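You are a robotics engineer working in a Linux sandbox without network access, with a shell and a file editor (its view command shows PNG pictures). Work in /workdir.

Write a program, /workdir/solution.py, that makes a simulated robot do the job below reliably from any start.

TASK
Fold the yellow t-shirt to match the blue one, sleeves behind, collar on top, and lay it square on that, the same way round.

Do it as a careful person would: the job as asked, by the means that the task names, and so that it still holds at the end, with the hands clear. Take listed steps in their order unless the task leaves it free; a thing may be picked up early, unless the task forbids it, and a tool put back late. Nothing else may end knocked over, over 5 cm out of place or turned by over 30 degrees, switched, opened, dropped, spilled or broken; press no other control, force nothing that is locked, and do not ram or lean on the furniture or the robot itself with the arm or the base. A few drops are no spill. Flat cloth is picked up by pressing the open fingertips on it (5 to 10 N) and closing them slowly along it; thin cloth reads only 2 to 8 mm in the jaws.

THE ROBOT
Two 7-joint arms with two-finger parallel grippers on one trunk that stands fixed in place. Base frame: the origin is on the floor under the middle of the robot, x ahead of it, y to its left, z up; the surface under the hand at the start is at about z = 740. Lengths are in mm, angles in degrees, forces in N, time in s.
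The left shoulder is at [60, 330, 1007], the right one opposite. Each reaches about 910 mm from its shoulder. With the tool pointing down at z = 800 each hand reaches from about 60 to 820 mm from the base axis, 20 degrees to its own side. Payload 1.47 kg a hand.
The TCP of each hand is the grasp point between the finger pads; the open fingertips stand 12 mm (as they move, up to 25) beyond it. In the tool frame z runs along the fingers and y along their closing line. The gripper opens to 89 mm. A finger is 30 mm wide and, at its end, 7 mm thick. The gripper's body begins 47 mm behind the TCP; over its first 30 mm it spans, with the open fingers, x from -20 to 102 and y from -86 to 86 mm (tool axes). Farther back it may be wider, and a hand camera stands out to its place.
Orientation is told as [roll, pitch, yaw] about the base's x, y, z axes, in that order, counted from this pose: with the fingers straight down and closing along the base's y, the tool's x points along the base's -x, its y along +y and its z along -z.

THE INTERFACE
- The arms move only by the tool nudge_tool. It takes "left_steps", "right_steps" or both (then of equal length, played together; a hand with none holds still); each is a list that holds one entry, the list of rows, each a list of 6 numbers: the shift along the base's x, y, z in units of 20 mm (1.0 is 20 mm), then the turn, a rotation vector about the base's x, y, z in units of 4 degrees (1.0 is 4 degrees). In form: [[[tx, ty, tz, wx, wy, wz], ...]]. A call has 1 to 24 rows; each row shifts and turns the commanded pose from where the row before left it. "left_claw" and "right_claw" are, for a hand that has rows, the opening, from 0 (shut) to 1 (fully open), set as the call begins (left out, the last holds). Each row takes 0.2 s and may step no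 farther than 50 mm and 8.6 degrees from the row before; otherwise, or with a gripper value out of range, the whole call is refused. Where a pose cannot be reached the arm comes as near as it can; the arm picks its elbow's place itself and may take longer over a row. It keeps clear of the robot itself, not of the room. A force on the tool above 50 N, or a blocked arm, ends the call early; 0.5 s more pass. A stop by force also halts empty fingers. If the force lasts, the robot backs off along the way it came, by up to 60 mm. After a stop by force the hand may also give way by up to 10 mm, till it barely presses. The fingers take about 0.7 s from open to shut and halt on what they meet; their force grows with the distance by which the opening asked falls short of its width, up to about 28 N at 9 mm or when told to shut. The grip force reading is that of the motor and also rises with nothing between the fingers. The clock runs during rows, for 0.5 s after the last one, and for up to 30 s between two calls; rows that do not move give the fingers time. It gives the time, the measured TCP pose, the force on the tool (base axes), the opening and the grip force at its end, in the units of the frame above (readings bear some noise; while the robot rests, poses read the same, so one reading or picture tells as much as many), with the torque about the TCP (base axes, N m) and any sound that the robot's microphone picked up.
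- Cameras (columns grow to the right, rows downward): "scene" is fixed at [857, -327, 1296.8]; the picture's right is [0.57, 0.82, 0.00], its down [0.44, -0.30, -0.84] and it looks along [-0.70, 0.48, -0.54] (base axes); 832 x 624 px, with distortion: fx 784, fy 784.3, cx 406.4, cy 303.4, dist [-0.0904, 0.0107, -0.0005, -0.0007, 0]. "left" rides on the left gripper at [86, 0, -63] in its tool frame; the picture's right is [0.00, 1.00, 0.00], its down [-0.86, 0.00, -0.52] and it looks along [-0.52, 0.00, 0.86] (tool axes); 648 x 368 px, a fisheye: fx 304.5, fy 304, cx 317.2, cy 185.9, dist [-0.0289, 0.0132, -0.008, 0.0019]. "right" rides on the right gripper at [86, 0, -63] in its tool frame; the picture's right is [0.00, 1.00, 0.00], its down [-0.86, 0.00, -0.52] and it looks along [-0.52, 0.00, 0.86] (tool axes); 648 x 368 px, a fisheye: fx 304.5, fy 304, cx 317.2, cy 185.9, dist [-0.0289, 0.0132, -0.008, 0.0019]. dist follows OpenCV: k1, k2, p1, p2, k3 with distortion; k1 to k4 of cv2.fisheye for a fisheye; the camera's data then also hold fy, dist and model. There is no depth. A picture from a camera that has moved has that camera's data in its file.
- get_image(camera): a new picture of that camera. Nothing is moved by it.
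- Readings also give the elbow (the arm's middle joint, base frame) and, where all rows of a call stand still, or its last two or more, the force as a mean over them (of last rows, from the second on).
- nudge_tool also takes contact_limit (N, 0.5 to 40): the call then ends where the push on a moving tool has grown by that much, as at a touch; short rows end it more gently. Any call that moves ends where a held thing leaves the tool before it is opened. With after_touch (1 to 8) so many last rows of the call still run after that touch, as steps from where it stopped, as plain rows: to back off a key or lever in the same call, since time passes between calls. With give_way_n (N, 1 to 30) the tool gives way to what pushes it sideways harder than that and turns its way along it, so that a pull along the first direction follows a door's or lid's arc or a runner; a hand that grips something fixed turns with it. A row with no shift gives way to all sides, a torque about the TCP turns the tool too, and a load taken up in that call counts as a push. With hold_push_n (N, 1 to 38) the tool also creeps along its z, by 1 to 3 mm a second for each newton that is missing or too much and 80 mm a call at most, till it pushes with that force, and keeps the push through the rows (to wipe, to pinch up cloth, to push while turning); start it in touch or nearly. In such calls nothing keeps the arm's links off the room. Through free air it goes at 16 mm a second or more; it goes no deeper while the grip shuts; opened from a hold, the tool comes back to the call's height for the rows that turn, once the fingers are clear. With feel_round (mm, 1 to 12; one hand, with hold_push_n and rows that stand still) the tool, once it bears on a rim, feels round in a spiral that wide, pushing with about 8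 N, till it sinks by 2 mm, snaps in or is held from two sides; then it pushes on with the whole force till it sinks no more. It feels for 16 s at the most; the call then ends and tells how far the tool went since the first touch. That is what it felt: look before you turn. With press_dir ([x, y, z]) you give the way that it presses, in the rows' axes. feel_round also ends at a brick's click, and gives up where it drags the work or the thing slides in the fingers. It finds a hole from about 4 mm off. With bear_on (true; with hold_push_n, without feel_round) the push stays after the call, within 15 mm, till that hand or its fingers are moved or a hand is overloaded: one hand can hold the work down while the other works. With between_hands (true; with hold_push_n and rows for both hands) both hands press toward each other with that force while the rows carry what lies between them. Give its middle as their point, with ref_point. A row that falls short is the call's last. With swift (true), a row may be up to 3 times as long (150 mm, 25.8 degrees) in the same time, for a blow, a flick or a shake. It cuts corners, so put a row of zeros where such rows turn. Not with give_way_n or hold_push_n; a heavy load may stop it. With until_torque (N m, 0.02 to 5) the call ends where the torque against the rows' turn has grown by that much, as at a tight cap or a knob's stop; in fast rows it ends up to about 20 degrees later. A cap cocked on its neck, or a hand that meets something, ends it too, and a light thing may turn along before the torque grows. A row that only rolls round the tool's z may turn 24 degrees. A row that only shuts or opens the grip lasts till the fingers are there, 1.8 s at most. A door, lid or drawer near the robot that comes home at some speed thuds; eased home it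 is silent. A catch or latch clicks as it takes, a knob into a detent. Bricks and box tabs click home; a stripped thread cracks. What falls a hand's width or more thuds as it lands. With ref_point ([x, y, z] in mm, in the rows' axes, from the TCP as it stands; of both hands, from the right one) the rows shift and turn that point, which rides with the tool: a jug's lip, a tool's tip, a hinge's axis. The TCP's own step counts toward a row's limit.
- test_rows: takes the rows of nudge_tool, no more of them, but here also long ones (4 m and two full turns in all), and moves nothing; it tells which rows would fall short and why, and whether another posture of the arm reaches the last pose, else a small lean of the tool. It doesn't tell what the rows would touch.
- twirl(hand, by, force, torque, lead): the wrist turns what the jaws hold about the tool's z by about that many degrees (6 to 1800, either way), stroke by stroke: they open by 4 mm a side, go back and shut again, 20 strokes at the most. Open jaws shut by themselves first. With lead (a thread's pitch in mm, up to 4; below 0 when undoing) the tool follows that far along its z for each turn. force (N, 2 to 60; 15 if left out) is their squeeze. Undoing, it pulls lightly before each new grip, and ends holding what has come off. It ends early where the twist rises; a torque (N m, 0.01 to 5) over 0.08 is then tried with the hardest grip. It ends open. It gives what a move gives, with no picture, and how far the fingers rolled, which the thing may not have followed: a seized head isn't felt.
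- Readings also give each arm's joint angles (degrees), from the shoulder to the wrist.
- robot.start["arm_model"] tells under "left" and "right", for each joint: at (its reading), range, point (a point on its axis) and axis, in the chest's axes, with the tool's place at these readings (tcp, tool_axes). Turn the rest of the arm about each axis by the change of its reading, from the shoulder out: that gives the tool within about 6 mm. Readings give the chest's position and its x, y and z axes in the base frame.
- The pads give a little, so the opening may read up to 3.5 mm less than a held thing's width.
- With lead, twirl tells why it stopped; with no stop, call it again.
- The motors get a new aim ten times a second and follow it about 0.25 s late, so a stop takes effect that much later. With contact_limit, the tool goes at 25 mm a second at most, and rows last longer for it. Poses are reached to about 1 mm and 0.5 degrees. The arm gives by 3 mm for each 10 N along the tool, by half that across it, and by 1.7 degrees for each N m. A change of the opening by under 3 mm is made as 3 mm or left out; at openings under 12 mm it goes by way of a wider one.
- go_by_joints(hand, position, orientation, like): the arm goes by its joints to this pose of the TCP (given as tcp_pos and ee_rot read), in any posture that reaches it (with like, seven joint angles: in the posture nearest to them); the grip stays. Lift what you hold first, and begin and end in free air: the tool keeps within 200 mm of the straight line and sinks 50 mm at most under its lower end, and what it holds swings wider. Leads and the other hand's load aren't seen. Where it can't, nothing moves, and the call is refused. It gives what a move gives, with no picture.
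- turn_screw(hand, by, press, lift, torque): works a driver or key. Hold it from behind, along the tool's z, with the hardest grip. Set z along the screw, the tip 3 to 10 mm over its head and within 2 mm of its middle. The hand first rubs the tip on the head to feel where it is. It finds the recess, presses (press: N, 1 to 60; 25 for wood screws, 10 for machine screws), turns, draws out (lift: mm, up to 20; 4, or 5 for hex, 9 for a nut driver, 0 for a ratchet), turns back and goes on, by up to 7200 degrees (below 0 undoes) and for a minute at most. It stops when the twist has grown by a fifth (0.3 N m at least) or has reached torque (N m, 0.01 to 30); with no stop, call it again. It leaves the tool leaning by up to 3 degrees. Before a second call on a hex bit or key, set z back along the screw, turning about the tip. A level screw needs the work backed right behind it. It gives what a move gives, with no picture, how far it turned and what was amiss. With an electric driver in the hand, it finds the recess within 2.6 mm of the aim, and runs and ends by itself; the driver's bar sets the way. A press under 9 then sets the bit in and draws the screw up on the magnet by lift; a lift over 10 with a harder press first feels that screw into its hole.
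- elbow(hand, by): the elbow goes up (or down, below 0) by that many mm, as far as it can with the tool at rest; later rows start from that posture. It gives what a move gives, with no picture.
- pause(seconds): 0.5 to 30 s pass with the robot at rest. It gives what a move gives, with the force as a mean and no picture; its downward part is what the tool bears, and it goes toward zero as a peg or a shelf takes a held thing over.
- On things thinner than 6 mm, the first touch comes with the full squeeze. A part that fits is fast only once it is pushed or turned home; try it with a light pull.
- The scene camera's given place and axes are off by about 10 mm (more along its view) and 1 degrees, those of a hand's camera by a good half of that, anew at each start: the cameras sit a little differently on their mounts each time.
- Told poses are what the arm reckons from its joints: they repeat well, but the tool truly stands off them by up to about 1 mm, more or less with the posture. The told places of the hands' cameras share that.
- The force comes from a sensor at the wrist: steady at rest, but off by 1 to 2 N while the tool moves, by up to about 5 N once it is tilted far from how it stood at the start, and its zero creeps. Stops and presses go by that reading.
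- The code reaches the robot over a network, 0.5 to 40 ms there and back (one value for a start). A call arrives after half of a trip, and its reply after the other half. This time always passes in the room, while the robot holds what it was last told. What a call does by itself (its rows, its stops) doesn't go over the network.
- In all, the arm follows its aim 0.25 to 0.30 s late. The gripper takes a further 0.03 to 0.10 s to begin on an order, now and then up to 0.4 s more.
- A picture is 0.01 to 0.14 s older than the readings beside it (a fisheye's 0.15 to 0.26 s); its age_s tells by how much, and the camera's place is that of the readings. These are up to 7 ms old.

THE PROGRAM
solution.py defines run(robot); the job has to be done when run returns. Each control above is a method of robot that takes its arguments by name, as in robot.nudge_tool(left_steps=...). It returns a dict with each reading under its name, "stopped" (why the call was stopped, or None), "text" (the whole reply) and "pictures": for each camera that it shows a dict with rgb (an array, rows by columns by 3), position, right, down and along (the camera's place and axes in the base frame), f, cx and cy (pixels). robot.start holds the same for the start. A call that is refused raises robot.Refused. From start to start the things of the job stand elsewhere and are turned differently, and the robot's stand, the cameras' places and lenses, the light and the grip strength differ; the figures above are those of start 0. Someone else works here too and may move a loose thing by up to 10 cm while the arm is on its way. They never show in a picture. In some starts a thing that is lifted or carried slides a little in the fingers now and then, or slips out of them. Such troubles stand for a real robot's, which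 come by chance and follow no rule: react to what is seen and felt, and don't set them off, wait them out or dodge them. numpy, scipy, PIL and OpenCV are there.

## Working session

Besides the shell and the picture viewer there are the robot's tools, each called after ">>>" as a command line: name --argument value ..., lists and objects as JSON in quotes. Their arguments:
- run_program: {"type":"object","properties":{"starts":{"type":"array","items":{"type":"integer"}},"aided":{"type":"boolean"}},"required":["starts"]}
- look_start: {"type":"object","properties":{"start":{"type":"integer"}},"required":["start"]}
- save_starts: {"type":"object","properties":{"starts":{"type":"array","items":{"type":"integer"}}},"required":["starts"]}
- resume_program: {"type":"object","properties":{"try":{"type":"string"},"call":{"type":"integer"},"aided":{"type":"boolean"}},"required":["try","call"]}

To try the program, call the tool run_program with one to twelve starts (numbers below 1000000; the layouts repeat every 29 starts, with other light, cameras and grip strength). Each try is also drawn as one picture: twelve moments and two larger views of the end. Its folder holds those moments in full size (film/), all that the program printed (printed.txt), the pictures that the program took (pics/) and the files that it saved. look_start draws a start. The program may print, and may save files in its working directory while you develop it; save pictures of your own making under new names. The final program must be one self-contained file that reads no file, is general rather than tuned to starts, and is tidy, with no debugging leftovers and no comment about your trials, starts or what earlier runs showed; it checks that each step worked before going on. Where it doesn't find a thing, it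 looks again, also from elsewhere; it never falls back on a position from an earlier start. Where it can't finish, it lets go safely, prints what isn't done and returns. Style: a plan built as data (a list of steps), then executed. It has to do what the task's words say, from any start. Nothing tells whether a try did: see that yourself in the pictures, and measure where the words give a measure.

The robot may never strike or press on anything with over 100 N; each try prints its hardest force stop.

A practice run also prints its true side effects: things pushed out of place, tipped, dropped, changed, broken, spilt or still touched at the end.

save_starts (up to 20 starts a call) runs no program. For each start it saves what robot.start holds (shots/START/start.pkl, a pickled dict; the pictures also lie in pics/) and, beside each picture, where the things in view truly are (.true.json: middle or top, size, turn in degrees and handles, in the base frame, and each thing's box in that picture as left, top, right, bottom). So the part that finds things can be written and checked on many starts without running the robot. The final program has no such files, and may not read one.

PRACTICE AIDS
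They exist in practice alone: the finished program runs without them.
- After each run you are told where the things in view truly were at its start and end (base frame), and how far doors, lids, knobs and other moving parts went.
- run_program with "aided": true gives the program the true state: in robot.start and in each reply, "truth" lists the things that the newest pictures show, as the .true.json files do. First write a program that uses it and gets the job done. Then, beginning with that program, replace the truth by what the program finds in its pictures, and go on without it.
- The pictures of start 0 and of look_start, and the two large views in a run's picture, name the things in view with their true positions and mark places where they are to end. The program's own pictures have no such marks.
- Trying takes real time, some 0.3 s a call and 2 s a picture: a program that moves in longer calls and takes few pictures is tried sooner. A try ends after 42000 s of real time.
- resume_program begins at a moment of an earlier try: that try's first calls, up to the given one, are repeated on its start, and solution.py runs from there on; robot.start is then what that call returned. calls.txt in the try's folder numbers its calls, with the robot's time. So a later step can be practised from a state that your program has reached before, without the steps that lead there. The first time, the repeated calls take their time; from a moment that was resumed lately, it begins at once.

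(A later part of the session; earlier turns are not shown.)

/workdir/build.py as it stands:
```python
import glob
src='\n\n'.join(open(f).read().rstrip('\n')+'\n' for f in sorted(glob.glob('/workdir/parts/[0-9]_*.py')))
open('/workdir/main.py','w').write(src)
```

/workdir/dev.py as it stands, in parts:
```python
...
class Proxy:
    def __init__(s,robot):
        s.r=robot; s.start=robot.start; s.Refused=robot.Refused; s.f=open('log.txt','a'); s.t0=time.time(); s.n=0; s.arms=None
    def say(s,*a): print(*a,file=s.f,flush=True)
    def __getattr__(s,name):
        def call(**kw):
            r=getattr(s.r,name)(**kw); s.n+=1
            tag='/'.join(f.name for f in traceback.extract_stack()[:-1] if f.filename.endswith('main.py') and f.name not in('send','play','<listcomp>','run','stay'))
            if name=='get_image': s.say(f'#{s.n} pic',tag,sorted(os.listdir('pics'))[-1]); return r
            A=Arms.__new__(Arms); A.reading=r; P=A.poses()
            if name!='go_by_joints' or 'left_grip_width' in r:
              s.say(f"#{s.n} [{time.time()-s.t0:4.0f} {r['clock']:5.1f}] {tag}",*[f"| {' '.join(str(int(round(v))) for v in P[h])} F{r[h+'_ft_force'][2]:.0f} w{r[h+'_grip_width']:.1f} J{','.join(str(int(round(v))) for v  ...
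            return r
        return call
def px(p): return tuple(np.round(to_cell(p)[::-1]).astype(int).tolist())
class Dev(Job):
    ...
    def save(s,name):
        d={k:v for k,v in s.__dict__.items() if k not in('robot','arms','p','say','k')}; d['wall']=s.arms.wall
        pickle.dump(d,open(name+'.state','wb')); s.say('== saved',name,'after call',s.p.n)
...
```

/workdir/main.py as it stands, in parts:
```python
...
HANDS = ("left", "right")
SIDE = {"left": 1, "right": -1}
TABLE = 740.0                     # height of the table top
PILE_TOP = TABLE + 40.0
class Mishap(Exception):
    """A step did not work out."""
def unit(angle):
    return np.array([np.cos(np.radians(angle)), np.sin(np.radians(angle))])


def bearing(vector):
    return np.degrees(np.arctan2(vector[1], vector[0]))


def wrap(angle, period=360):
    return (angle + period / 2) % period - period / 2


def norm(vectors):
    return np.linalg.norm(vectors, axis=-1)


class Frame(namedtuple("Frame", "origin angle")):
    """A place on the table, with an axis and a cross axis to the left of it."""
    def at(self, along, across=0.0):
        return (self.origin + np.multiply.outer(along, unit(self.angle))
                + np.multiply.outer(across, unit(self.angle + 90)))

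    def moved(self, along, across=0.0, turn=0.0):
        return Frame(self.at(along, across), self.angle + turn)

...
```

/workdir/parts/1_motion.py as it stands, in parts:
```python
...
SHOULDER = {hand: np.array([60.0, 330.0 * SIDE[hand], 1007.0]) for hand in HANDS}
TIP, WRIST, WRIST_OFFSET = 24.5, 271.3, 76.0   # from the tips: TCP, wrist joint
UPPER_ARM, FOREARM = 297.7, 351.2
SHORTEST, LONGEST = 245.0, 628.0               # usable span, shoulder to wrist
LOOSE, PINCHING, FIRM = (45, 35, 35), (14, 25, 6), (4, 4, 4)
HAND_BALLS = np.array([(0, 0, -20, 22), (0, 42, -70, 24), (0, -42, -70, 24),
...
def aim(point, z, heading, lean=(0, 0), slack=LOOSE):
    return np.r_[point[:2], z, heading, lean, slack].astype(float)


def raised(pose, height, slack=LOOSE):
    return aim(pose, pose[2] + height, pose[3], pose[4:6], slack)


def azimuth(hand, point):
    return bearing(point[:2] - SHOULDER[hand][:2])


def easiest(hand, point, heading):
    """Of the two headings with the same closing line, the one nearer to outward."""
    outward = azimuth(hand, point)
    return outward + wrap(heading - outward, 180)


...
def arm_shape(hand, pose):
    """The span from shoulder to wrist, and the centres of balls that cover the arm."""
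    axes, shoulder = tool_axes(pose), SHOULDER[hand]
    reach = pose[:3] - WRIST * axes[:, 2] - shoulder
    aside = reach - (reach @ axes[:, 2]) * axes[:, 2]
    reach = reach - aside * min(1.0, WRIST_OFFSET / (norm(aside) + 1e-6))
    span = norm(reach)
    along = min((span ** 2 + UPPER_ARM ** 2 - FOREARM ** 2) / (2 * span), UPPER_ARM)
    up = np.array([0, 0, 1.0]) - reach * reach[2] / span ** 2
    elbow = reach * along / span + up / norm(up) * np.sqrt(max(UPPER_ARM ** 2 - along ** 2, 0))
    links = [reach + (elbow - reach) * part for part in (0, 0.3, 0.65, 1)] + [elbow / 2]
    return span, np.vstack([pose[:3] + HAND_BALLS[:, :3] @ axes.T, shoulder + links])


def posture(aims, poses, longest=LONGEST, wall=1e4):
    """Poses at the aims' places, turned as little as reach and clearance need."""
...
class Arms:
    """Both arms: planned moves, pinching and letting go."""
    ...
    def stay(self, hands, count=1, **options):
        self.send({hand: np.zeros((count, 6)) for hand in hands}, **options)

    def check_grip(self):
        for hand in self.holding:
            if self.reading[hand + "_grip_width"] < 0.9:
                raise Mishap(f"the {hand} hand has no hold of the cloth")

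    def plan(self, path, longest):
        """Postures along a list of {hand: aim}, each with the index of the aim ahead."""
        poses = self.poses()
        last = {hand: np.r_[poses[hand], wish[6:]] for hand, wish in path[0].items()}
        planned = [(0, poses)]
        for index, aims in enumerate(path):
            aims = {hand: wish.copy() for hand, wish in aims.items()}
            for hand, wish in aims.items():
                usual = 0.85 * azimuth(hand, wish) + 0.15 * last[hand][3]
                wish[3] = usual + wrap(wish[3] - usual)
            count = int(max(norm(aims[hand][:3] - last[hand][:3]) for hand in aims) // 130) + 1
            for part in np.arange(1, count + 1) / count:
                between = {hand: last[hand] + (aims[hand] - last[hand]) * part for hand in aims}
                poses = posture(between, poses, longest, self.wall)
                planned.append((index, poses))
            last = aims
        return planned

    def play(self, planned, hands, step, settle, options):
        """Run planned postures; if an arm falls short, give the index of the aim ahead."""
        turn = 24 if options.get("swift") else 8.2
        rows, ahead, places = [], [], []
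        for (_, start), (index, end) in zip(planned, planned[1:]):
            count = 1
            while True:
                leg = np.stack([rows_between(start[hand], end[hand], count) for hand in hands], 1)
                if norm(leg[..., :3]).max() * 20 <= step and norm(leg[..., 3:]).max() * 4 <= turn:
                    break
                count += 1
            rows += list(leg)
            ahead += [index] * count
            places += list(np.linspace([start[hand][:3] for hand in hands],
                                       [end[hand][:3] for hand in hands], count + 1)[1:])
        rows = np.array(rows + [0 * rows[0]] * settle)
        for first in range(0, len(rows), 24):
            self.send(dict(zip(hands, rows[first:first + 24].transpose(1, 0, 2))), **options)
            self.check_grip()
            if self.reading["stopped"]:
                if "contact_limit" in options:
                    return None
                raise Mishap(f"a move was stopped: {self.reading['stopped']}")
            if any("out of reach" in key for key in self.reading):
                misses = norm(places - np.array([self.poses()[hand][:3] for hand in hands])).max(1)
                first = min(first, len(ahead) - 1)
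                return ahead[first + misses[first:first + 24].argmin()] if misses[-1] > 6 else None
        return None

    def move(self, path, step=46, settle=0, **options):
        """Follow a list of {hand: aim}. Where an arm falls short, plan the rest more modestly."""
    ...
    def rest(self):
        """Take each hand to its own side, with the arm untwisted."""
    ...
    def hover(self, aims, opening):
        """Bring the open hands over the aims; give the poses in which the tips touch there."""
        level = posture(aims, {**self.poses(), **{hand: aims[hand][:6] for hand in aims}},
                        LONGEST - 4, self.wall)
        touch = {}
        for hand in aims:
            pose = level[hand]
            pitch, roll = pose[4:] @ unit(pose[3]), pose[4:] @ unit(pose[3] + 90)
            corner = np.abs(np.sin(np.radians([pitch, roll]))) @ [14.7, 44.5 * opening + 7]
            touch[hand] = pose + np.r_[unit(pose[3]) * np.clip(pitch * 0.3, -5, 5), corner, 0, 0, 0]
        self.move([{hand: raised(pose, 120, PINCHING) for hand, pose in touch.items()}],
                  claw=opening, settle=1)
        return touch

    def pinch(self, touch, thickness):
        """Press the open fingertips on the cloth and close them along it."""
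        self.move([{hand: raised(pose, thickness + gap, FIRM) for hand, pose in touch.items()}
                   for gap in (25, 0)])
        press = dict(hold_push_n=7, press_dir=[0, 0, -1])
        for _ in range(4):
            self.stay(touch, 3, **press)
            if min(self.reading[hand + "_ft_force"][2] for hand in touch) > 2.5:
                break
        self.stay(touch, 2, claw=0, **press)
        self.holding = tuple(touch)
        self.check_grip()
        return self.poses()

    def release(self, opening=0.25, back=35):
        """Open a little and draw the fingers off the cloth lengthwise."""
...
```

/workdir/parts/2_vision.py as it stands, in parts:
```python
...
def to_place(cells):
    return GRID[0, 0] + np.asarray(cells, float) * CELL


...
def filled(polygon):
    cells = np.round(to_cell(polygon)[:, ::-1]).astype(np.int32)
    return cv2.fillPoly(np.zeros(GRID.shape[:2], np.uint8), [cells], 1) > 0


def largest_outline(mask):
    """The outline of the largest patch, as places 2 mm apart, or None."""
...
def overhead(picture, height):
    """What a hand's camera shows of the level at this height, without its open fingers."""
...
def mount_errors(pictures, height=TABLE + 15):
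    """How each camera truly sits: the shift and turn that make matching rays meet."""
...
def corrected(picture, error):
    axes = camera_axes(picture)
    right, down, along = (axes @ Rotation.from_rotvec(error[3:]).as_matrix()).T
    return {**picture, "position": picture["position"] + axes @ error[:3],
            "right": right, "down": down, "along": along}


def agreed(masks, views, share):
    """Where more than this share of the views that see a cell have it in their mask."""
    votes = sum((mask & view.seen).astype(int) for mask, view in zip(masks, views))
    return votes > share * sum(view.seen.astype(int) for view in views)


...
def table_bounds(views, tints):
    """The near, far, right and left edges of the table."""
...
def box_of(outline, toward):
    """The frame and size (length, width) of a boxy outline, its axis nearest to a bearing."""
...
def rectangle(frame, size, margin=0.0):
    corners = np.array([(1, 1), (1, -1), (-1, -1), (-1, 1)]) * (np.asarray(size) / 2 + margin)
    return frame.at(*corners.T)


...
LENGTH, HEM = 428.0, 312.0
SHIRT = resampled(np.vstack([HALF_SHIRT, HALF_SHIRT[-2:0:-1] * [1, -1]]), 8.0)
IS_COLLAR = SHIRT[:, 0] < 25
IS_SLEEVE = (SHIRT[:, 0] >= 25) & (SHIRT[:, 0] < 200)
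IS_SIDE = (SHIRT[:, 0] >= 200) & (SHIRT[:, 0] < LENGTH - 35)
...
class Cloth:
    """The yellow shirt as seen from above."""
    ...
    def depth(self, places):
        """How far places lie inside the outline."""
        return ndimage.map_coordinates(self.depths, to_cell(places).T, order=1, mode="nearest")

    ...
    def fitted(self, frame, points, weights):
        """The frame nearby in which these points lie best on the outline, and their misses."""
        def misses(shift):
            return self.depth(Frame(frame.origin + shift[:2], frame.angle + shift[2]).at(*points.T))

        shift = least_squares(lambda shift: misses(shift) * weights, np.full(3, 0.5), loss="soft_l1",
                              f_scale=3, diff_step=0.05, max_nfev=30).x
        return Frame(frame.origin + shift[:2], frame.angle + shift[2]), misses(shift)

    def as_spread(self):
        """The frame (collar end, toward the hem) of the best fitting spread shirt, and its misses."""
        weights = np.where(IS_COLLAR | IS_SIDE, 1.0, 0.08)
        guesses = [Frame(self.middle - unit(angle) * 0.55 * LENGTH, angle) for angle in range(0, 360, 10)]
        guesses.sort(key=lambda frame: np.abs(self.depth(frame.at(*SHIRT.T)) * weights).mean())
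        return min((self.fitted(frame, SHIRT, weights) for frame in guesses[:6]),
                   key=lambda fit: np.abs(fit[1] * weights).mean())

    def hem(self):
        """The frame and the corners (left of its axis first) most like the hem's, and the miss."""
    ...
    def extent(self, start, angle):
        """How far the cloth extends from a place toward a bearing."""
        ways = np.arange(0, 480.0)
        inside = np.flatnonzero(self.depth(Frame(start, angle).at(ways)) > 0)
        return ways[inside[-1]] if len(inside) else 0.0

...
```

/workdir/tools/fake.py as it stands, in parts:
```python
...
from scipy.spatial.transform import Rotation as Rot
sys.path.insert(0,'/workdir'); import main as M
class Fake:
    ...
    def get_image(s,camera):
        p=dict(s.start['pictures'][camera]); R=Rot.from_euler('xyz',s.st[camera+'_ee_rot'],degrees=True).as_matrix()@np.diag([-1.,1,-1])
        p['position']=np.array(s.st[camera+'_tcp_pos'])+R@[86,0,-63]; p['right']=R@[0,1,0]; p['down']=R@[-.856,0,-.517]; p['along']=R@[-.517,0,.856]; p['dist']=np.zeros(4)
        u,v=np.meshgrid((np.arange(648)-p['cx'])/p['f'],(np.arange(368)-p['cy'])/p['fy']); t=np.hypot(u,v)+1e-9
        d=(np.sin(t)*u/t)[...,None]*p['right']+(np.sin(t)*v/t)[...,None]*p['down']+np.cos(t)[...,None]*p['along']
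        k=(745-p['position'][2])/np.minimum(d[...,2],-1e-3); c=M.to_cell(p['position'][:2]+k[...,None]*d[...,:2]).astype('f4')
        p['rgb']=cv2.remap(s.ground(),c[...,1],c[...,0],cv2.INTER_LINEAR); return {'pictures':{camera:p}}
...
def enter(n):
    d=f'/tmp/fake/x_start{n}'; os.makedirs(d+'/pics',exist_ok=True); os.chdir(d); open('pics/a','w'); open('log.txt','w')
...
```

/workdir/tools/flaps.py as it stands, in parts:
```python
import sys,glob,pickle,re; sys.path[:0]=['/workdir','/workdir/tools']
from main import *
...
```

```bash
cd /workdir && cp -r parts /tmp/parts_020 && python3 - <<'E'
import re
p='parts/1_motion.py'; s=open(p).read()
s=s.replace("LOOSE, PINCHING, FIRM = (45, 35, 35), (14, 25, 6), (4, 4, 4)","LOOSE, PINCHING, FIRM = (45, 35, 35), (18, 25, 3), (4, 4, 4)")
s=s.replace('''def easiest(hand''','''def reach(hand, point):
    return norm(point[:2] - SHOULDER[hand][:2])


def easiest(hand''')
s=s.replace('''    reach = pose[:3] - WRIST * axes[:, 2] - shoulder
    aside = reach - (reach @ axes[:, 2]) * axes[:, 2]
    reach = reach - aside * min(1.0, WRIST_OFFSET / (norm(aside) + 1e-6))
    span = norm(reach)
    along = min((span ** 2 + UPPER_ARM ** 2 - FOREARM ** 2) / (2 * span), UPPER_ARM)
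    up = np.array([0, 0, 1.0]) - reach * reach[2] / span ** 2
    elbow = reach * along / span + up / norm(up) * np.sqrt(max(UPPER_ARM ** 2 - along ** 2, 0))
    links = [reach + (elbow - reach) * part for part in (0, 0.3, 0.65, 1)] + [elbow / 2]''','''    wrist = pose[:3] - WRIST * axes[:, 2] - shoulder
    aside = wrist - (wrist @ axes[:, 2]) * axes[:, 2]
    wrist = wrist - aside * min(1.0, WRIST_OFFSET / (norm(aside) + 1e-6))
    span = norm(wrist)
    along = min((span ** 2 + UPPER_ARM ** 2 - FOREARM ** 2) / (2 * span), UPPER_ARM)
    up = np.array([0, 0, 1.0]) - wrist * wrist[2] / span ** 2
    elbow = wrist * along / span + up / norm(up) * np.sqrt(max(UPPER_ARM ** 2 - along ** 2, 0))
    links = [wrist + (elbow - wrist) * part for part in (0, 0.3, 0.65, 1)] + [elbow / 2]''')
s=s.replace('''        level = posture(aims, {**self.poses(), **{hand: aims[hand][:6] for hand in aims}},''','''        for hand, wish in aims.items():
            wish[3] = azimuth(hand, wish) + wrap(wish[3] - azimuth(hand, wish))
        level = posture(aims, {**self.poses(), **{hand: aims[hand][:6] for hand in aims}},''')
s=s.replace('''    def pinch(self, touch, thickness):
        """Press the open fingertips on the cloth and close them along it."""
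        self.move([{hand: raised(pose, thickness + gap, FIRM) for hand, pose in touch.items()}
                   for gap in (25, 0)])''','''    def pinch(self, touch):
        """Press the open fingertips on the cloth and close them along it."""
        self.move([{hand: raised(pose, gap, FIRM) for hand, pose in touch.items()}
                   for gap in (37, 12)])''')
s=s.replace("for _ in range(4):\n            self.stay(touch, 3","for _ in range(8):\n            self.stay(touch, 3")
s=s.replace('''        self.check_grip()
        return self.poses()
''','''        self.check_grip()
''')
open(p,'w').write(s)
p='parts/2_vision.py'; s=open(p).read()
s=s.replace("return Frame(frame.origin + shift[:2], frame.angle + shift[2]), misses(shift)","return Frame(frame.origin + shift[:2], wrap(frame.angle + shift[2])), misses(shift)")
open(p,'w').write(s)
E
cat > parts/3_job.py <<'E'
# ----------------------------------------------------------------- the job

# Views for a first look round: x, y, z, heading and pitch of the left and the right hand.
ROUND = [((560, 330, 1080, 0, 25), (560, -230, 1080, 11, 25)),
         ((540, 300, 1170, -90, 50), (540, -200, 1170, 90, 50)),
         ((430, 260, 1000, -45, 55), (430, -200, 1000, 45, 55)),
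         ((620, 250, 1000, -125, 35), (620, -200, 1000, 125, 35)),
         ((520, 200, 1120, 60, 30), (520, -200, 1120, -50, 30))]
INWARD = {"left": -90, "right": 90}
ARC = [(0.08, 0.11), (0.28, 0.27), (0.52, 0.32), (0.8, 0.22), (1, 0)]   # of a fold: way, rise
FLAP_GRIPS = np.array([120, LENGTH - 35])      # from the collar end: sleeve, hem corner
TAPER = np.array([0, 9])                       # the hem half is narrower, to hide under the chest
SIDE_TAKEN_UP, HEM_TAKEN_UP = 11.0, 18.0       # by how much a fold falls short of midway
REFOLD = 50.0                                  # how far lifting the packet moves its fold
PINCH_REACH, HIGH_REACH = 845.0, 897.0


def pitched(point, z, heading, pitch, slack=LOOSE):
    return aim(point, z, heading, unit(heading) * pitch, slack)


def abreast(frame, span, z, headings, pitch=0, trail=0):
    """Aims for both hands, side by side on a frame's cross axis, headings counted from its axis."""
    return {hand: aim(frame.at(0, SIDE[hand] * span / 2), z, frame.angle + headings[hand],
                      unit(frame.angle + headings[hand]) * pitch + unit(frame.angle) * trail)
            for hand in HANDS}


def splayed(angle):
    return {hand: -angle * SIDE[hand] for hand in HANDS}


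def between(left, right):
    """The frame midway between two points, with the first on its left, and their distance."""
    return Frame((left[:2] + right[:2]) / 2, wrap(bearing(left - right) - 90)), norm(left - right)


class Job:
    """What is known of the table, and the steps of the job."""

    def __init__(self, robot):
        self.robot = robot
        self.arms = Arms(robot)
        self.errors = {hand: np.zeros(6) for hand in HANDS}
        self.work = self.laid = None
        self.flings = self.lays = self.misses = 0

    # Looking

    def photograph(self, aims):
        self.arms.move([aims], claw=1, settle=2)
        return [corrected({**self.robot.get_image(camera=hand)["pictures"][hand], "hand": hand},
                          self.errors[hand]) for hand in aims]

    def look_round(self, shift=0):
        """Learn how the cameras sit, and find the table, the pile and the shirt."""
        self.errors = {hand: np.zeros(6) for hand in HANDS}
        self.arms.rest()
        pictures = [picture for views in ROUND for picture in self.photograph(
            {hand: pitched((x, y + shift), *rest) for hand, (x, y, *rest) in zip(HANDS, views)})]
        self.arms.rest()
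        self.errors = mount_errors(pictures)
        pictures = [corrected(picture, self.errors[picture["hand"]]) for picture in pictures]
        views = [overhead(picture, TABLE) for picture in pictures]
        core = filled(rectangle(Frame(np.array([550, 50]), 0), (300, 600)))
        colours = [np.dstack([view.red, view.green])[view.seen & core] for view in views]
        self.tints = {hand: np.median(np.vstack(colours[first::2]), axis=0)
                      for first, hand in enumerate(HANDS)}
        self.near, far, right, self.left = table_bounds(
            views, [self.tints[picture["hand"]] for picture in pictures])
        self.arms.wall = far
        self.table = filled(np.array([(self.near - 90, right), (far, right), (far, self.left),
                                      (self.near - 90, self.left)]))
        heap = self.cloth_in(pictures, TABLE + 15, 0.5)
        blue = largest_outline(self.mask_of(pictures, PILE_TOP, 0.5, is_blue))
        if blue is None or heap is None:
            raise Mishap("the shirts are not both to be seen")
        self.pile, self.pile_size = Frame(blue.mean(0), 0), None
        if not self.find_pile():
            raise Mishap("the blue shirt is not to be seen")
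        self.work = self.work_place()
        self.survey(heap.middle)

    def mask_of(self, pictures, height, share, *tests):
        views = [overhead(picture, height) for picture in pictures]
        masks = [np.any([test(view, self.tints[picture["hand"]]) for test in tests], axis=0)
                 for view, picture in zip(views, pictures)]
        return agreed(masks, views, share) & self.table

    def cloth_in(self, pictures, height, share):
        outline = largest_outline(self.mask_of(pictures, height, share, is_yellow, is_print))
        if outline is None:
            return None
        return Cloth(outline, self.mask_of(pictures, height, 0.3, is_print))

    def survey(self, centre):
        """Find the yellow shirt from above; look again where it is not wholly in view."""
        for attempt in range(4):
            frame = Frame(np.clip(centre, [440, -300], [600, 420]), 0)
            self.arms.rest()
            pictures = self.photograph(abreast(frame, 360, 1100 + 25 * attempt, INWARD, 34))
            self.arms.rest()
            cloth = self.cloth_in(pictures, TABLE + 5, 0.9)
            if cloth is None:
                centre = (550, (-200, 300)[attempt % 2])
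                continue
            self.cloth, centre = cloth, cloth.middle
            if abs(np.clip(centre[1], -300, 420) - frame.origin[1]) < 90:
                return
        raise Mishap("the yellow shirt is not to be seen")

    def look_down(self, place, z=1020):
        hand = "left" if place[1] > 0 else "right"
        outward = azimuth(hand, place)
        pictures = self.photograph({hand: pitched(place - 85 * unit(outward), z, outward, 31)})
        self.arms.rest()
        return pictures

    def find_pile(self):
        """Note the blue shirt's middle and the way to its collar; say whether all of it shows."""
        place = self.pile.origin
        for z in (1020, 1060, 1100):
            pictures = self.look_down(place, z)
            outline = largest_outline(self.mask_of(pictures, PILE_TOP - 6, 0, is_blue, is_print))
            if outline is None:
                continue
            before, place = place, outline.mean(0)
            apple = self.mask_of(pictures, PILE_TOP - 6, 0, is_print) & filled(outline)
            if norm(place - before) > 45 or not apple.any():
                continue
            pile, size = box_of(outline, bearing(place - to_place(ndimage.center_of_mass(apple))))
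            if self.pile_size is None:
                self.pile_size = size
            if np.abs(size - self.pile_size).max() < 12:
                self.pile = pile
                return True
        return False

    def gap_to_pile(self, places):
        return norm(np.maximum(np.abs(self.pile.local(places)) - self.pile_size / 2, 0)).min()

    def work_place(self):
        """The frame (collar end, toward the hem) of a free place that both hands reach best."""
        def cost(frame):
            shirt = frame.at(*np.vstack([SHIRT, SHIRT * [1, 0]]).T)
            faults = np.maximum([35 - self.gap_to_pile(shirt), self.near - 5 - shirt[:, 0].min(),
                                 shirt[:, 1].max() + 20 - self.left], 0)
            strains = [np.clip(reach("right", frame.at(120, 190)) - 740, 0, 110) * 0.7]
            for hand, side in SIDE.items():
                strains += [reach(hand, frame.at(LENGTH - 10, 55 * side)) - 740,
                            reach(hand, frame.at(LENGTH - 35, 150 * side)) - 760,
                            (330 - reach(hand, frame.at(-25, 55 * side))) * 0.7]
            return (300 * faults @ faults + np.sum(np.maximum(strains, 0) ** 2)
                    + 3 * frame.angle ** 2 + 0.02 * frame.origin[1] ** 2)

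        return min((Frame(np.array([x, y]), angle) for x, y, angle in
                    product(range(230, 400, 15), range(-200, 520, 20), range(-30, 31, 10))), key=cost)

    # Holding

    def take(self, points, headings, opening, pitch=0):
        """Pinch the cloth at a point for each hand."""
        aims = {hand: pitched(point, PILE_TOP if self.gap_to_pile(point) < 28 else TABLE,
                              headings[hand], pitch, PINCHING) for hand, point in points.items()}
        self.misses += 1
        self.arms.pinch(self.arms.hover(aims, opening))
        self.misses = 0

    def grips(self):
        """The frame between the two hands, and their span."""
        poses = self.arms.poses()
        return between(*(poses[hand][:3] for hand in HANDS))

    def let_go(self):
        """Lay whatever hangs in the hands down on the free part of the table, and open them."""
        held = [hand for hand in self.arms.holding if self.arms.reading[hand + "_grip_width"] > 0.9]
        self.arms.holding = ()
        poses = self.arms.poses()
        try:
            if any(poses[hand][2] > TABLE + 120 for hand in held):
                z = max(poses[hand][2] for hand in held)
                self.arms.move([abreast(self.work.moved(along), 260, height, INWARD)
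                                for along, height in [(60, z), (340, TABLE + 25)]])
        finally:
            self.arms.holding = HANDS
            self.arms.release(0.5)

    # Spreading

    def hang(self, station, headings, z):
        """Lift what both hands hold, turn it to a frame, and draw it taut; give the hands' span."""
        poses = self.arms.poses()
        frame, span = self.grips()
        count = int(abs(station.angle - frame.angle) // 30) + 1
        path = [{hand: raised(pose, 110) for hand, pose in poses.items()}]
        for part in np.arange(1, count + 1) / count:
            now = Frame(*(old + (new - old) * part for old, new in zip(frame, station)))
            turned = {hand: (poses[hand][3] - frame.angle) * (1 - part) + headings[hand] * part
                      for hand in HANDS}
            path.append(abreast(now, span, 850 + (z - 850) * part, turned))
        self.arms.move(path)
        self.arms.move([abreast(station, span + 260, z, headings)], step=10, contact_limit=3)
        return self.grips()[1] - 6

    def inside(self, corner):
        """Where to pinch a corner: farther in after empty pinches."""
        return corner.place - (17 + 9 * min(self.misses, 3)) * unit(corner.outward)

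    def fling(self, corners):
        """Take two corners, shake the shirt out and lay it down, face down if that can be told."""
        left, right = sorted(map(self.inside, corners), key=lambda point: -point @ unit(80))
        frame = between(left, right)[0]
        way = 1 if (frame.local(self.cloth.middle)[0] > 50) != self.cloth.face_up else -1
        angle = np.clip(frame.angle, -55, 55)
        self.take({"left": left, "right": right}, {hand: angle + INWARD[hand] for hand in HANDS}, 0.45)
        line = self.work.moved(215, 50)
        span = self.hang(line.moved(way * -120), INWARD, 1220)
        swing = [(160, 1160), (70, 950), (-150, 800)]
        self.arms.move([abreast(line.moved(way * x), span, z, INWARD, 30) for x, z in swing],
                       step=145, swift=True)
        self.arms.move([abreast(line.moved(way * -200), span, TABLE + 20, INWARD, 15)])
        self.arms.release(0.4)

    def take_hem(self, corners, turn, ends_ahead):
        """Pinch the hem's corners across their diagonals; give the headings to lay them with."""
        points = dict(zip(HANDS, map(self.inside, corners)))
        frame = between(*points.values())[0]
        ahead = frame.local(self.cloth.middle)[0] > 0
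        first, last = {}, {}
        for hand, heading in splayed(135 if ahead else 45).items():
            twist = (90 if ahead else -90) * SIDE[hand] * (ahead != ends_ahead)
            swing = turn - frame.angle + twist
            first[hand] = easiest(hand, points[hand], frame.angle + heading + swing / 2) - swing / 2
            last[hand] = first[hand] - frame.angle + twist
        self.take(points, first, 0.4)
        return last

    def turn_hem(self, corners):
        """Lay the hem down lengthwise, where each hand can take the other's corner."""
        headings = self.take_hem(corners, 90, True)
        y = max(rectangle(self.pile, self.pile_size)[:, 1].max() + 75, -40)
        nearest = max(self.near + 35, 325)
        farthest = max(x for x in range(500, 720, 10)
                       if x == 500 or reach("right", np.array([x, y])) < 790)
        room = min(farthest - nearest, HEM)
        end = Frame(np.array([nearest + room / 2, y]), 90)
        span = min(self.hang(end.moved(230, turn=-50), headings, 1170), room)
        self.arms.move([abreast(end.moved(along, turn=turn), span, z, headings) for along, turn, z
                        in [(190, -25, 1050), (110, 0, 880), (0, 0, TABLE + 16)]], step=40)
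        self.arms.release(0.4)
        self.laid = [end.at(0, side * span / 2) for side in (-1, 1)]

    def lay_by_hem(self, corners):
        """Hang the shirt by its hem and lay it out, the collar first."""
        headings = self.take_hem(corners, self.work.angle, False)
        span = self.hang(self.work.moved(-35), headings, TABLE + LENGTH + 22)
        self.arms.move([abreast(self.work.moved(along), span, TABLE + height, headings)
                        for along, height in [(LENGTH - 62, 35), (LENGTH - 37, 10)]], step=40)
        self.arms.release(0.4)
        self.laid = [self.work.at(LENGTH - 10, side * HEM / 2) for side in (1, -1)]

    def spread(self):
        """One move toward a shirt that lies flat and face down, its collar toward the robot."""
        cloth, laid, self.laid = self.cloth, self.laid, None
        self.find_pile()
        self.work = self.work_place()
        miss, corners = cloth.hem()
        if laid is not None and miss > 6:
            corners = [min(cloth.corners(), key=lambda found: norm(found.place - place) + found.angle / 4)
                       for place in laid]
            miss = max(norm(corner.place - place) for corner, place in zip(corners, laid)) / 10
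        elif corners and cloth.face_up:
            corners = corners[::-1]
        if miss > 6 or self.lays >= 2:
            corners = [cloth.farthest(angle) for angle in [(), (135, -135), (45, 135)][self.flings % 3]]
            if not corners or norm(corners[0].place - corners[1].place) < 150:
                corners = cloth.ends()
            self.flings, self.lays = self.flings + 1, 0
            self.fling(corners)
        elif abs(between(corners[0].place, corners[1].place)[0].angle) > 115:
            self.turn_hem(corners[::-1])
        else:
            self.lay_by_hem(corners)
            self.lays += 1

    def is_spread(self):
        cloth = self.cloth
        frame, misses = cloth.as_spread()
        sleeves = [cloth.widths(frame, range(70, 180, 10), side).max() for side in (1, -1)]
        length = 200 + cloth.extent(frame.at(200), frame.angle)
        self.note("spread", frame=frame, collar=np.abs(misses[IS_COLLAR]).max(), side=np.abs(misses[IS_SIDE]).max(), sleeves=sleeves, end=length)
        self.shirt = frame
        return (not cloth.face_up and np.abs(misses[IS_COLLAR | IS_SIDE]).max() < 16
                and min(sleeves) > 164 and abs(length - LENGTH) < 20
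                and norm(frame.origin - self.work.origin) < 60
                and abs(wrap(frame.angle - self.work.angle)) < 15)

    # Folding

    def half_widths(self, alongs):
        """How far the folded sides are to lie from the middle line."""
        return self.pile_size[1] / 2 + 2 - np.interp(alongs, FLAP_GRIPS, TAPER)

    def fold_over(self, starts, ends, headings, pitch, trail):
        """Pinch an edge and carry it over in a low arc; the fingers end trailing by an angle."""
        self.take(starts, headings, 0.36, pitch)
        poses = self.arms.poses()
        path = [{} for _ in ARC]
        for hand in starts:
            pose, travel = poses[hand], ends[hand] - starts[hand]
            way = bearing(travel)
            for aims, (part, rise) in zip(path, ARC):
                heading = pose[3] + 2 * part * wrap(way + 90 - pose[3], 180)
                aims[hand] = aim(pose[:2] + travel * part, TABLE + 20 + rise * norm(travel), heading,
                                 unit(heading) * pitch - unit(way) * trail * part, (20, 25, 12))
        self.arms.move(path, step=30)
        self.arms.release(0.3)

    def fold_side(self, side, *folded):
        """Take a sleeve and the hem corner behind it, and fold them over the back."""
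        frame, folds = self.shirt, self.half_widths(FLAP_GRIPS)
        for other in folded:
            folds += 0.6 * (folds + 3 - self.cloth.widths(frame, FLAP_GRIPS, other))
        edges = self.cloth.widths(frame, FLAP_GRIPS, side) - 13 - 6 * self.misses
        starts = frame.at(FLAP_GRIPS, side * edges)
        ends = frame.at(FLAP_GRIPS, side * (2 * (folds + SIDE_TAKEN_UP) - edges))
        headings = dict.fromkeys(HANDS, frame.angle)

        def stretch(hands):
            return max(reach(hand, place) for places in (starts, ends) for hand, place in zip(hands, places))

        hands = min(permutations(HANDS), key=lambda hands: stretch(hands) + 20 * (SIDE[hands[1]] != side))
        if stretch(hands) < PINCH_REACH:
            self.fold_over(dict(zip(hands, starts)), dict(zip(hands, ends)), headings, 0, 35)
            return
        hand = min(HANDS, key=lambda hand: stretch([hand] * 2))
        self.fold_over({hand: starts[0]}, {hand: ends[0] + 12 * unit(frame.angle)}, headings, 0, 35)
        self.survey(frame.at(LENGTH / 2))
        corner = self.cloth.farthest(frame.angle + 45 * side).place
        start = Frame(corner, frame.angle).at(-30, -13 * side)
        self.fold_over({hand: start}, {hand: ends[1]}, headings, 0, 35)

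    def is_folded(self, *sides):
        """Whether just these sides are folded in, straight and to the right width."""
        shape, weights = SHIRT.copy(), np.where(IS_COLLAR | IS_SIDE, 1.0, 0.08)
        judged = IS_COLLAR | IS_SIDE
        for side in sides:
            shape[:, 1] = side * np.minimum(side * shape[:, 1], self.half_widths(shape[:, 0]))
            judged = judged | (IS_SLEEVE & (side * shape[:, 1] > 0))
        frame = Frame(self.cloth.middle - unit(self.shirt.angle) * 0.52 * LENGTH, self.shirt.angle)
        frame, misses = self.cloth.fitted(frame, shape, weights)
        length = 200 + self.cloth.extent(frame.at(200), frame.angle)
        self.note("folded", frame=frame, left=self.cloth.widths(frame, range(50, 420, 50), 1), right=self.cloth.widths(frame, range(50, 420, 50), -1), collar=np.abs(misses[IS_COLLAR]).max(), worst=np.abs(misses[judged]).max(), end=length)
        if np.abs(misses[judged]).max() > 20 or abs(length - LENGTH) > 25:
            return False
        self.shirt = frame
        return True

    def first_fold(self):
        """From the collar end to where the hem is folded up."""
        return self.pile_size[0] + 7 - REFOLD

    def fold_hem(self):
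        """Take the hem, through body and flaps, and fold it up past the collar."""
        frame, starts, ends = self.shirt, {}, {}
        middle = np.mean([side * self.cloth.widths(frame, [LENGTH - 40], side) for side in (1, -1)])
        for hand, side in SIDE.items():
            across = middle + side * self.HG
            edge = 200 + self.cloth.extent(frame.at(200, across), frame.angle) - self.HD - 6 * self.misses
            starts[hand] = frame.at(edge, across)
            ends[hand] = frame.at(2 * (self.first_fold() + HEM_TAKEN_UP) - edge, across)
        self.fold_over(starts, ends, {hand: frame.angle + INWARD[hand] * self.HH / 90 for hand in HANDS}, 35, 0)

    HG, HD, HH = 55, 11, 75

    def is_packet(self):
        """Whether the shirt lies folded in half, square, and with its fold where it belongs."""
        box, size = box_of(self.cloth.outline, self.shirt.angle)
        frame = Frame(box.at(box.local(self.shirt.origin)[0]), box.angle)
        folds = np.array([100 + self.cloth.extent(frame.at(100, across), frame.angle) for across in (-55, 0, 55)])
        widths = np.array([self.cloth.widths(frame, range(-20, 150, 40), side) for side in (1, -1)])
        self.note("packet", frame=box, size=size, local=self.shirt.local(box.origin), fold=folds, widths=widths, hem=[100 - self.cloth.extent(frame.at(100, a), frame.angle + 180) for a in (-60, 0, 60)])
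        if (np.abs(folds - self.first_fold()).max() > 25 or abs(wrap(box.angle - self.shirt.angle)) > 10
                or np.abs(widths - self.pile_size[1] / 2).max() > 25):
            return False
        self.fold = frame.moved(folds.mean())
        return True

    # Stacking

    def stack(self):
        """Lift the packet by its fold and turn it over onto the pile."""
        if not self.find_pile():
            raise Mishap("the blue shirt is not to be seen")
        short = self.first_fold() - self.shirt.local(self.fold.origin)[0]
        grip = self.fold.moved(-np.clip(22 + short, 19, 36) - 4 * self.misses)
        aims = abreast(grip, 124, TABLE, INWARD)
        self.take({hand: wish[:2] for hand, wish in aims.items()},
                  {hand: wish[3] for hand, wish in aims.items()}, 0.38, 35)
        span, length = self.grips()[1] + 3, self.pile_size[0] + 17
        self.arms.move([abreast(grip.moved(along), span, TABLE + height, INWARD, 35) for along, height
                        in [(-15, 78), (-60, 168), (-95, 250), (-80, length + 85)]], step=35)

        def over(along, height, trail=0):
            return abreast(self.pile.moved(along), span, PILE_TOP + height, INWARD, 35, trail)

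        far = max(along for along in range(0, 136, 3) if along == 0 or max(
            reach(hand, wish) for hand, wish in over(along, 0).items()) < HIGH_REACH)
        swing = max(122 - far, 0) * 0.75
        self.arms.move([over(far - 2 * swing, length + rise) for rise in (45, 22)], settle=2)
        self.arms.move([over(far - swing, length + 22), over(far, length + 22),
                        over(far - 5, length - 20)], step=70, swift=True)
        self.arms.move([over(min(far - 30, 80), 200), over(10, 150), over(-55, 80, 10),
                        over(-97, 28, 25)], step=25)
        self.arms.holding = ()
        self.arms.stay(HANDS, claw=0.3)
        self.arms.move([over(-132, 31, 25), over(-137, 120, 10)], step=22)

    def is_stacked(self):
        """Whether the shirt lies on the pile face up, square, and flush with its edges."""
        pictures = self.look_down(self.pile.origin, 1060)
        cloth = self.cloth_in(pictures, PILE_TOP + 12, 0)
        if cloth is None or not cloth.face_up:
            return False
        box, size = box_of(cloth.outline, self.pile.angle)
        local = self.pile.local(cloth.outline)
        edges = np.r_[local.max(0), -local.min(0)] - np.tile(self.pile_size / 2, 2)
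        jutting = (np.abs(box.local(cloth.outline)) - size / 2).max()
        apple = box.local(to_place(ndimage.center_of_mass(cloth.print)))
        blue = to_place(np.argwhere(self.mask_of(pictures, PILE_TOP - 6, 0, is_blue)))
        bare = -np.percentile(cloth.depth(blue), 2) if len(blue) > 200 else 0
        self.note("stacked", local=self.pile.local(box.origin), turn=box.angle - self.pile.angle, size=size, pile=self.pile_size, edges=edges, jutting=jutting, apple=apple, bare=bare)
        return (np.abs(edges - 3).max() < 21 and np.abs(size - self.pile_size - 6).max() < 21
                and abs(wrap(box.angle - self.pile.angle)) < 8 and jutting < 13 and bare < 28
                and apple[0] < 0 and abs(apple[1]) < 18)

    def note(self, *args, **facts):
        pass
E
cat > parts/4_plan.py <<'E'
# ---------------------------------------------------------------- the plan

Step = namedtuple("Step", "name action check sides", defaults=[()])
PLAN = [
    Step("spread the shirt face down", Job.spread, Job.is_spread),
    Step("fold one side in", Job.fold_side, Job.is_folded, (1,)),
    Step("fold the other side in", Job.fold_side, Job.is_folded, (-1, 1)),
    Step("fold the hem up", Job.fold_hem, Job.is_packet),
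    Step("lay the shirt on the pile", Job.stack, Job.is_stacked),
]
MOST_MOVES = 40


def attempt(job, stage):
    """Try one step of the plan and look; give the number of steps that then stand done."""
    step = PLAN[stage]
    try:
        step.action(job, *step.sides)
    except (Mishap, job.robot.Refused) as trouble:
        print(f"{step.name}: {trouble}")
        job.let_go()
    job.survey(job.work.at(LENGTH / 2))
    for done in range(stage + 1, max(stage - 1, 0), -1):
        if PLAN[done - 1].check(job, *PLAN[done - 1].sides):
            return done
    return 0


def get_bearings(job):
    """Look round, from other places if need be."""
    for shift in (0, 80, -80):
        try:
            return job.look_round(shift)
        except Mishap as trouble:
            print(f"look round: {trouble}")
    raise Mishap("the things of the job were not found")


def run(robot):
    job, stage = Job(robot), 0
    try:
        get_bearings(job)
        for _ in range(MOST_MOVES):
            stage = attempt(job, stage)
            if stage == len(PLAN):
                print("The yellow shirt lies folded on the blue one.")
                return
    except (Mishap, robot.Refused) as trouble:
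        print(f"Giving up: {trouble}")
        job.arms.stay(HANDS, 3, claw=1)
    print("Not done: " + "; ".join(step.name for step in PLAN[stage:]))
E
python3 build.py && cat > /tmp/t1.py <<'E'
import sys; sys.path[:0]=['/workdir','/workdir/tools']
from fake import *; from dev import *
for n in map(int,sys.argv[1:]):
    enter(n); r=Fake(n); j=Dev(r); t=time.time()
    j.look_round(); print(n,'table',round(j.near),'pile',np.round(j.pile.origin),round(j.pile.angle),'work',j.work,round(time.time()-t))
    j.spread(); j.is_spread()
    r.cloth=j.work.moved(440,0,180).at(*SHIRT.T); j.survey(j.work.at(200)); assert not j.is_spread(); j.spread()
    r.cloth=Frame(np.mean(j.laid,0)+[0,415],-90).at(*(SHIRT*[1,min(1,(norm(j.laid[0]-j.laid[1])+20)/HEM)]).T); j.survey(j.work.at(200)); j.spread(); assert j.lays==1
    S=SHIRT.copy(); r.cloth=j.work.at(*S.T); j.survey(j.work.at(200)); assert j.is_spread()
    j.fold_side(1); S[:,1]=np.minimum(S[:,1],j.half_widths(S[:,0])); r.cloth=j.work.at(*S.T); j.survey(j.work.at(200)); assert j.is_folded(1)
    j.fold_side(-1,1); S[:,1]=np.maximum(S[:,1],-j.half_widths(S[:,0])); r.cloth=j.work.at(*S.T); j.survey(j.work.at(200)); assert j.is_folded(-1,1)
    j.fold_hem(); r.cloth=rectangle(j.work.moved(60),(232,180)); j.survey(j.work.at(200)); assert j.is_packet()
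    j.stack(); r.cloth=rectangle(r.pile,(224,184)); r.apple=r.pile.moved(-50); j.survey(j.work.at(200)); print(j.is_stacked())
    print(round(time.time()-t),*[l[:40]+l[l.index('BAD'):] for l in open('log.txt') if 'BAD' in l])
E
(python3 /tmp/t1.py 0 2 4 & python3 /tmp/t1.py 17 18 24; wait)
```

```text
0 table 283 pile [ 548. -239.] -26 work Frame(origin=array([320, 120]), angle=-10) 8
True
14
2 table 349 pile [ 580. -103.] 0 work Frame(origin=array([365, 300]), angle=-20) 9
True
16
4 table 349 pile [566.  19.] -28 work Frame(origin=array([395, 440]), angle=-30) 9
True
16
17 table 284 pile [458.  22.] 17 work Frame(origin=array([320, 480]), angle=-30) 8
True
15
18 table 283 pile [ 614. -327.] -26 work Frame(origin=array([290,   0]), angle=0) 9
True
17
24 table 283 pile [ 542. -419.] -10 work Frame(origin=array([290,   0]), angle=0) 9
True
16
```

```bash
cd /workdir && python3 - <<'E'
p='parts/3_job.py'; s=open(p).read()
s=s.replace('''        if (np.abs(folds - self.first_fold()).max() > 25 or abs(wrap(box.angle - self.shirt.angle)) > 10
                or np.abs(widths - self.pile_size[1] / 2).max() > 25):
            return False
        self.fold = frame.moved(folds.mean())
        return True
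''','''        self.fold = frame.moved(np.median(folds))
        return (np.abs(folds - self.first_fold()).max() < 25 and abs(wrap(box.angle - self.shirt.angle)) < 10
                and np.abs(widths - self.pile_size[1] / 2).max() < 25)
''')
open(p,'w').write(s)
p='dev.py'; s=open(p).read()
s=s.replace("""            if name=='get_image': s.say(f'#{s.n} pic',tag,sorted(os.listdir('pics'))[-1]); return r
""","""            if name=='get_image':
                s.say(f'#{s.n} pic',tag,sorted(os.listdir('pics'))[-1]); T=r.get('truth') or []
                if isinstance(T,dict): T=T.get('things',[])
                for t in T:
                    if 'yellow' in t['name'] and kw['camera']!='left' or 'blue' in t['name'] and 'is_stacked' in tag: s.say('   TRUE',{k:v for k,v in t.items() if k!='box'})
                return r
""")
s=s.replace("""            return r
        return call""","""            if s.extra and tag in s.extra: s.get_image(camera='scene')
            return r
        return call""").replace("s.arms=None","s.arms=None; s.extra=()")
s=s.replace("not in('send','play','<listcomp>','run','stay')","not in('send','play','<listcomp>','run','stay','attempt')")
open(p,'w').write(s)
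E
python3 build.py
cat > solution.py <<'E'
import sys; sys.path.insert(0,'/workdir')
from dev import *
def run(robot):
    j=Dev(robot); j.p.extra=('stack/move','fold_hem/fold_over/move')
    get_bearings(j); j.say('table',j.near,j.arms.wall,j.left,'pile',np.round(j.pile.origin),round(j.pile.angle),j.pile_size,'work',j.work)
    stage=0
    for k in range(10):
        new=attempt(j,stage); j.say('STAGE',stage,'->',new); print(stage,'->',new,end='; ')
        if stage>0 and not j.misses: new=stage+1
        stage=new; j.save(f's{stage}_{k}')
        if stage==5: break
    j.photograph({'left':pitched(j.pile.at(-60,210),900,j.pile.angle-75,70)})
E
python3 /tmp/t1.py 9
```

```text
9 table 283 pile [ 462. -254.] -8 work Frame(origin=array([305,  60]), angle=0) 9
True
15
```

>>> run_program --starts '[0,9,2,4,18,24]' --aided true

```text
start 0: the program ran to its end; ended at 383 s after 182 calls; force stops 0; side effects: none; picture: runs/021_start0/film.png
truly, at the start (base frame, mm): yellow t-shirt middle [525.0, 89.0, 766.0], its own corners (two of the hem, then the upper outer ends) [[541.0, 79.0, 741.0], [518.0, 142.0, 741.0], [503.0, 181.0, 745.0], [577.0, 5.0, 741.0]], the middle of its top edge [545.0, 202.0, 741.0], 24% lying open; folded blue t-shirt middle [552.0, -238.0, 771.0], turned -116.0 degrees; folded green t-shirt middle [561.0, -234.0, 750.0], turned -119.0 degrees
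truly, at the end (base frame, mm): yellow t-shirt middle [534.0, -229.0, 793.0], its own corners (two of the hem, then the upper outer ends) [[676.0, -200.0, 793.0], [601.0, -360.0, 791.0], [525.0, -286.0, 790.0], [560.0, -255.0, 798.0]], the middle of its top edge [623.0, -277.0, 787.0], 30% lying open; folded blue t-shirt middle [552.0, -238.0, 771.0], turned -116.0 degrees; folded green t-shirt middle [561.0, -234.0, 750.0], turned -119.0 degrees
0 -> 0; 0 -> 0; 0 -> 1; 1 -> 2; 2 -> 3; 3 -> 4; 4 -> 0;

start 9: the program ran to its end; ended at 481 s after 223 calls; force stops 0; side effects: none; picture: runs/021_start9/film.png
truly, at the start (base frame, mm): yellow t-shirt middle [498.0, 78.0, 766.0], its own corners (two of the hem, then the upper outer ends) [[517.0, 75.0, 741.0], [472.0, 124.0, 741.0], [443.0, 155.0, 745.0], [578.0, 20.0, 741.0]], the middle of its top edge [474.0, 190.0, 741.0], 24% lying open; folded blue t-shirt middle [465.0, -253.0, 771.0], turned -98.0 degrees; folded green t-shirt middle [474.0, -257.0, 750.0], turned -100.0 degrees
truly, at the end (base frame, mm): yellow t-shirt middle [434.0, -251.0, 796.0], its own corners (two of the hem, then the upper outer ends) [[550.0, -193.0, 790.0], [517.0, -349.0, 792.0], [482.0, -268.0, 808.0], [430.0, -219.0, 789.0]], the middle of its top edge [540.0, -264.0, 786.0], 29% lying open; folded blue t-shirt middle [464.0, -253.0, 771.0], turned -98.0 degrees; folded green t-shirt middle [474.0, -257.0, 750.0], turned -100.0 degrees
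0 -> 0; 0 -> 0; 0 -> 0; 0 -> 0; 0 -> 1; 1 -> 2; 2 -> 3; 3 -> 0; 4 -> 0;

start 2: the program ran to its end; ended at 451 s after 210 calls; force stops 0; side effects: none; picture: runs/021_start2/film.png
truly, at the start (base frame, mm): yellow t-shirt middle [601.0, 139.0, 766.0], its own corners (two of the hem, then the upper outer ends) [[617.0, 128.0, 741.0], [598.0, 192.0, 741.0], [585.0, 232.0, 745.0], [647.0, 52.0, 741.0]], the middle of its top edge [629.0, 250.0, 741.0], 24% lying open; folded blue t-shirt middle [584.0, -102.0, 771.0], turned -90.0 degrees; folded green t-shirt middle [594.0, -100.0, 750.0], turned -93.0 degrees
truly, at the end (base frame, mm): yellow t-shirt middle [558.0, -108.0, 796.0], its own corners (two of the hem, then the upper outer ends) [[595.0, -7.0, 763.0], [658.0, -193.0, 787.0], [569.0, -154.0, 793.0], [570.0, -131.0, 808.0]], the middle of its top edge [676.0, -119.0, 783.0], 30% lying open; folded blue t-shirt middle [584.0, -102.0, 771.0], turned -90.0 degrees; folded green t-shirt middle [594.0, -100.0, 750.0], turned -93.0 degrees
0 -> 0; 0 -> 0; 0 -> 1; 1 -> 2; 2 -> 3; fold the hem up: the left hand has no hold of the cloth
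3 -> 3; 3 -> 0; 4 -> 0;

start 4: the program ran to its end; ended at 406 s after 196 calls; force stops 0; side effects: none; picture: runs/021_start4/film.png
truly, at the start (base frame, mm): yellow t-shirt middle [552.0, 238.0, 766.0], its own corners (two of the hem, then the upper outer ends) [[569.0, 228.0, 741.0], [542.0, 290.0, 741.0], [525.0, 329.0, 745.0], [608.0, 156.0, 741.0]], the middle of its top edge [566.0, 351.0, 741.0], 24% lying open; folded blue t-shirt middle [570.0, 16.0, 771.0], turned -118.0 degrees; folded green t-shirt middle [579.0, 19.0, 750.0], turned -121.0 degrees
truly, at the end (base frame, mm): yellow t-shirt middle [549.0, 17.0, 795.0], its own corners (two of the hem, then the upper outer ends) [[639.0, 97.0, 768.0], [544.0, -77.0, 775.0], [555.0, -68.0, 785.0], [568.0, 55.0, 786.0]], the middle of its top edge [667.0, -11.0, 783.0], 33% lying open; folded blue t-shirt middle [570.0, 16.0, 771.0], turned -118.0 degrees; folded green t-shirt middle [579.0, 19.0, 750.0], turned -121.0 degrees
0 -> 0; 0 -> 0; 0 -> 1; 1 -> 2; 2 -> 3; 3 -> 0; 4 -> 0;

start 18: the program ran to its end; ended at 359 s after 181 calls; force stops 0; side effects: none; picture: runs/021_start18/film.png
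truly, at the start (base frame, mm): yellow t-shirt middle [478.0, -27.0, 766.0], its own corners (two of the hem, then the upper outer ends) [[497.0, -29.0, 741.0], [450.0, 19.0, 741.0], [420.0, 48.0, 745.0], [560.0, -82.0, 741.0]], the middle of its top edge [449.0, 85.0, 741.0], 24% lying open; folded blue t-shirt middle [619.0, -328.0, 771.0], turned -116.0 degrees; folded green t-shirt middle [628.0, -324.0, 750.0], turned -118.0 degrees
truly, at the end (base frame, mm): yellow t-shirt middle [617.0, -321.0, 792.0], its own corners (two of the hem, then the upper outer ends) [[650.0, -235.0, 755.0], [557.0, -401.0, 742.0], [624.0, -406.0, 783.0], [670.0, -251.0, 776.0]], the middle of its top edge [710.0, -385.0, 783.0], 35% lying open; folded blue t-shirt middle [619.0, -328.0, 771.0], turned -116.0 degrees; folded green t-shirt middle [628.0, -324.0, 750.0], turned -118.0 degrees
0 -> 0; 0 -> 0; 0 -> 1; 1 -> 2; 2 -> 3; 3 -> 0; 4 -> 0;

start 24: the program ran to its end; ended at 372 s after 182 calls; force stops 0; side effects: none; picture: runs/021_start24/film.png
truly, at the start (base frame, mm): yellow t-shirt middle [489.0, -6.0, 766.0], its own corners (two of the hem, then the upper outer ends) [[507.0, -12.0, 741.0], [470.0, 43.0, 741.0], [446.0, 78.0, 745.0], [559.0, -76.0, 741.0]], the middle of its top edge [482.0, 108.0, 741.0], 24% lying open; folded blue t-shirt middle [546.0, -421.0, 771.0], turned -100.0 degrees; folded green t-shirt middle [556.0, -424.0, 750.0], turned -102.0 degrees
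truly, at the end (base frame, mm): yellow t-shirt middle [531.0, -417.0, 791.0], its own corners (two of the hem, then the upper outer ends) [[602.0, -330.0, 778.0], [536.0, -536.0, 742.0], [526.0, -484.0, 787.0], [614.0, -332.0, 780.0]], the middle of its top edge [647.0, -474.0, 783.0], 36% lying open; folded blue t-shirt middle [546.0, -421.0, 771.0], turned -100.0 degrees; folded green t-shirt middle [556.0, -424.0, 750.0], turned -102.0 degrees
0 -> 0; 0 -> 0; 0 -> 1; 1 -> 2; 2 -> 3; 3 -> 4; 4 -> 0;
```

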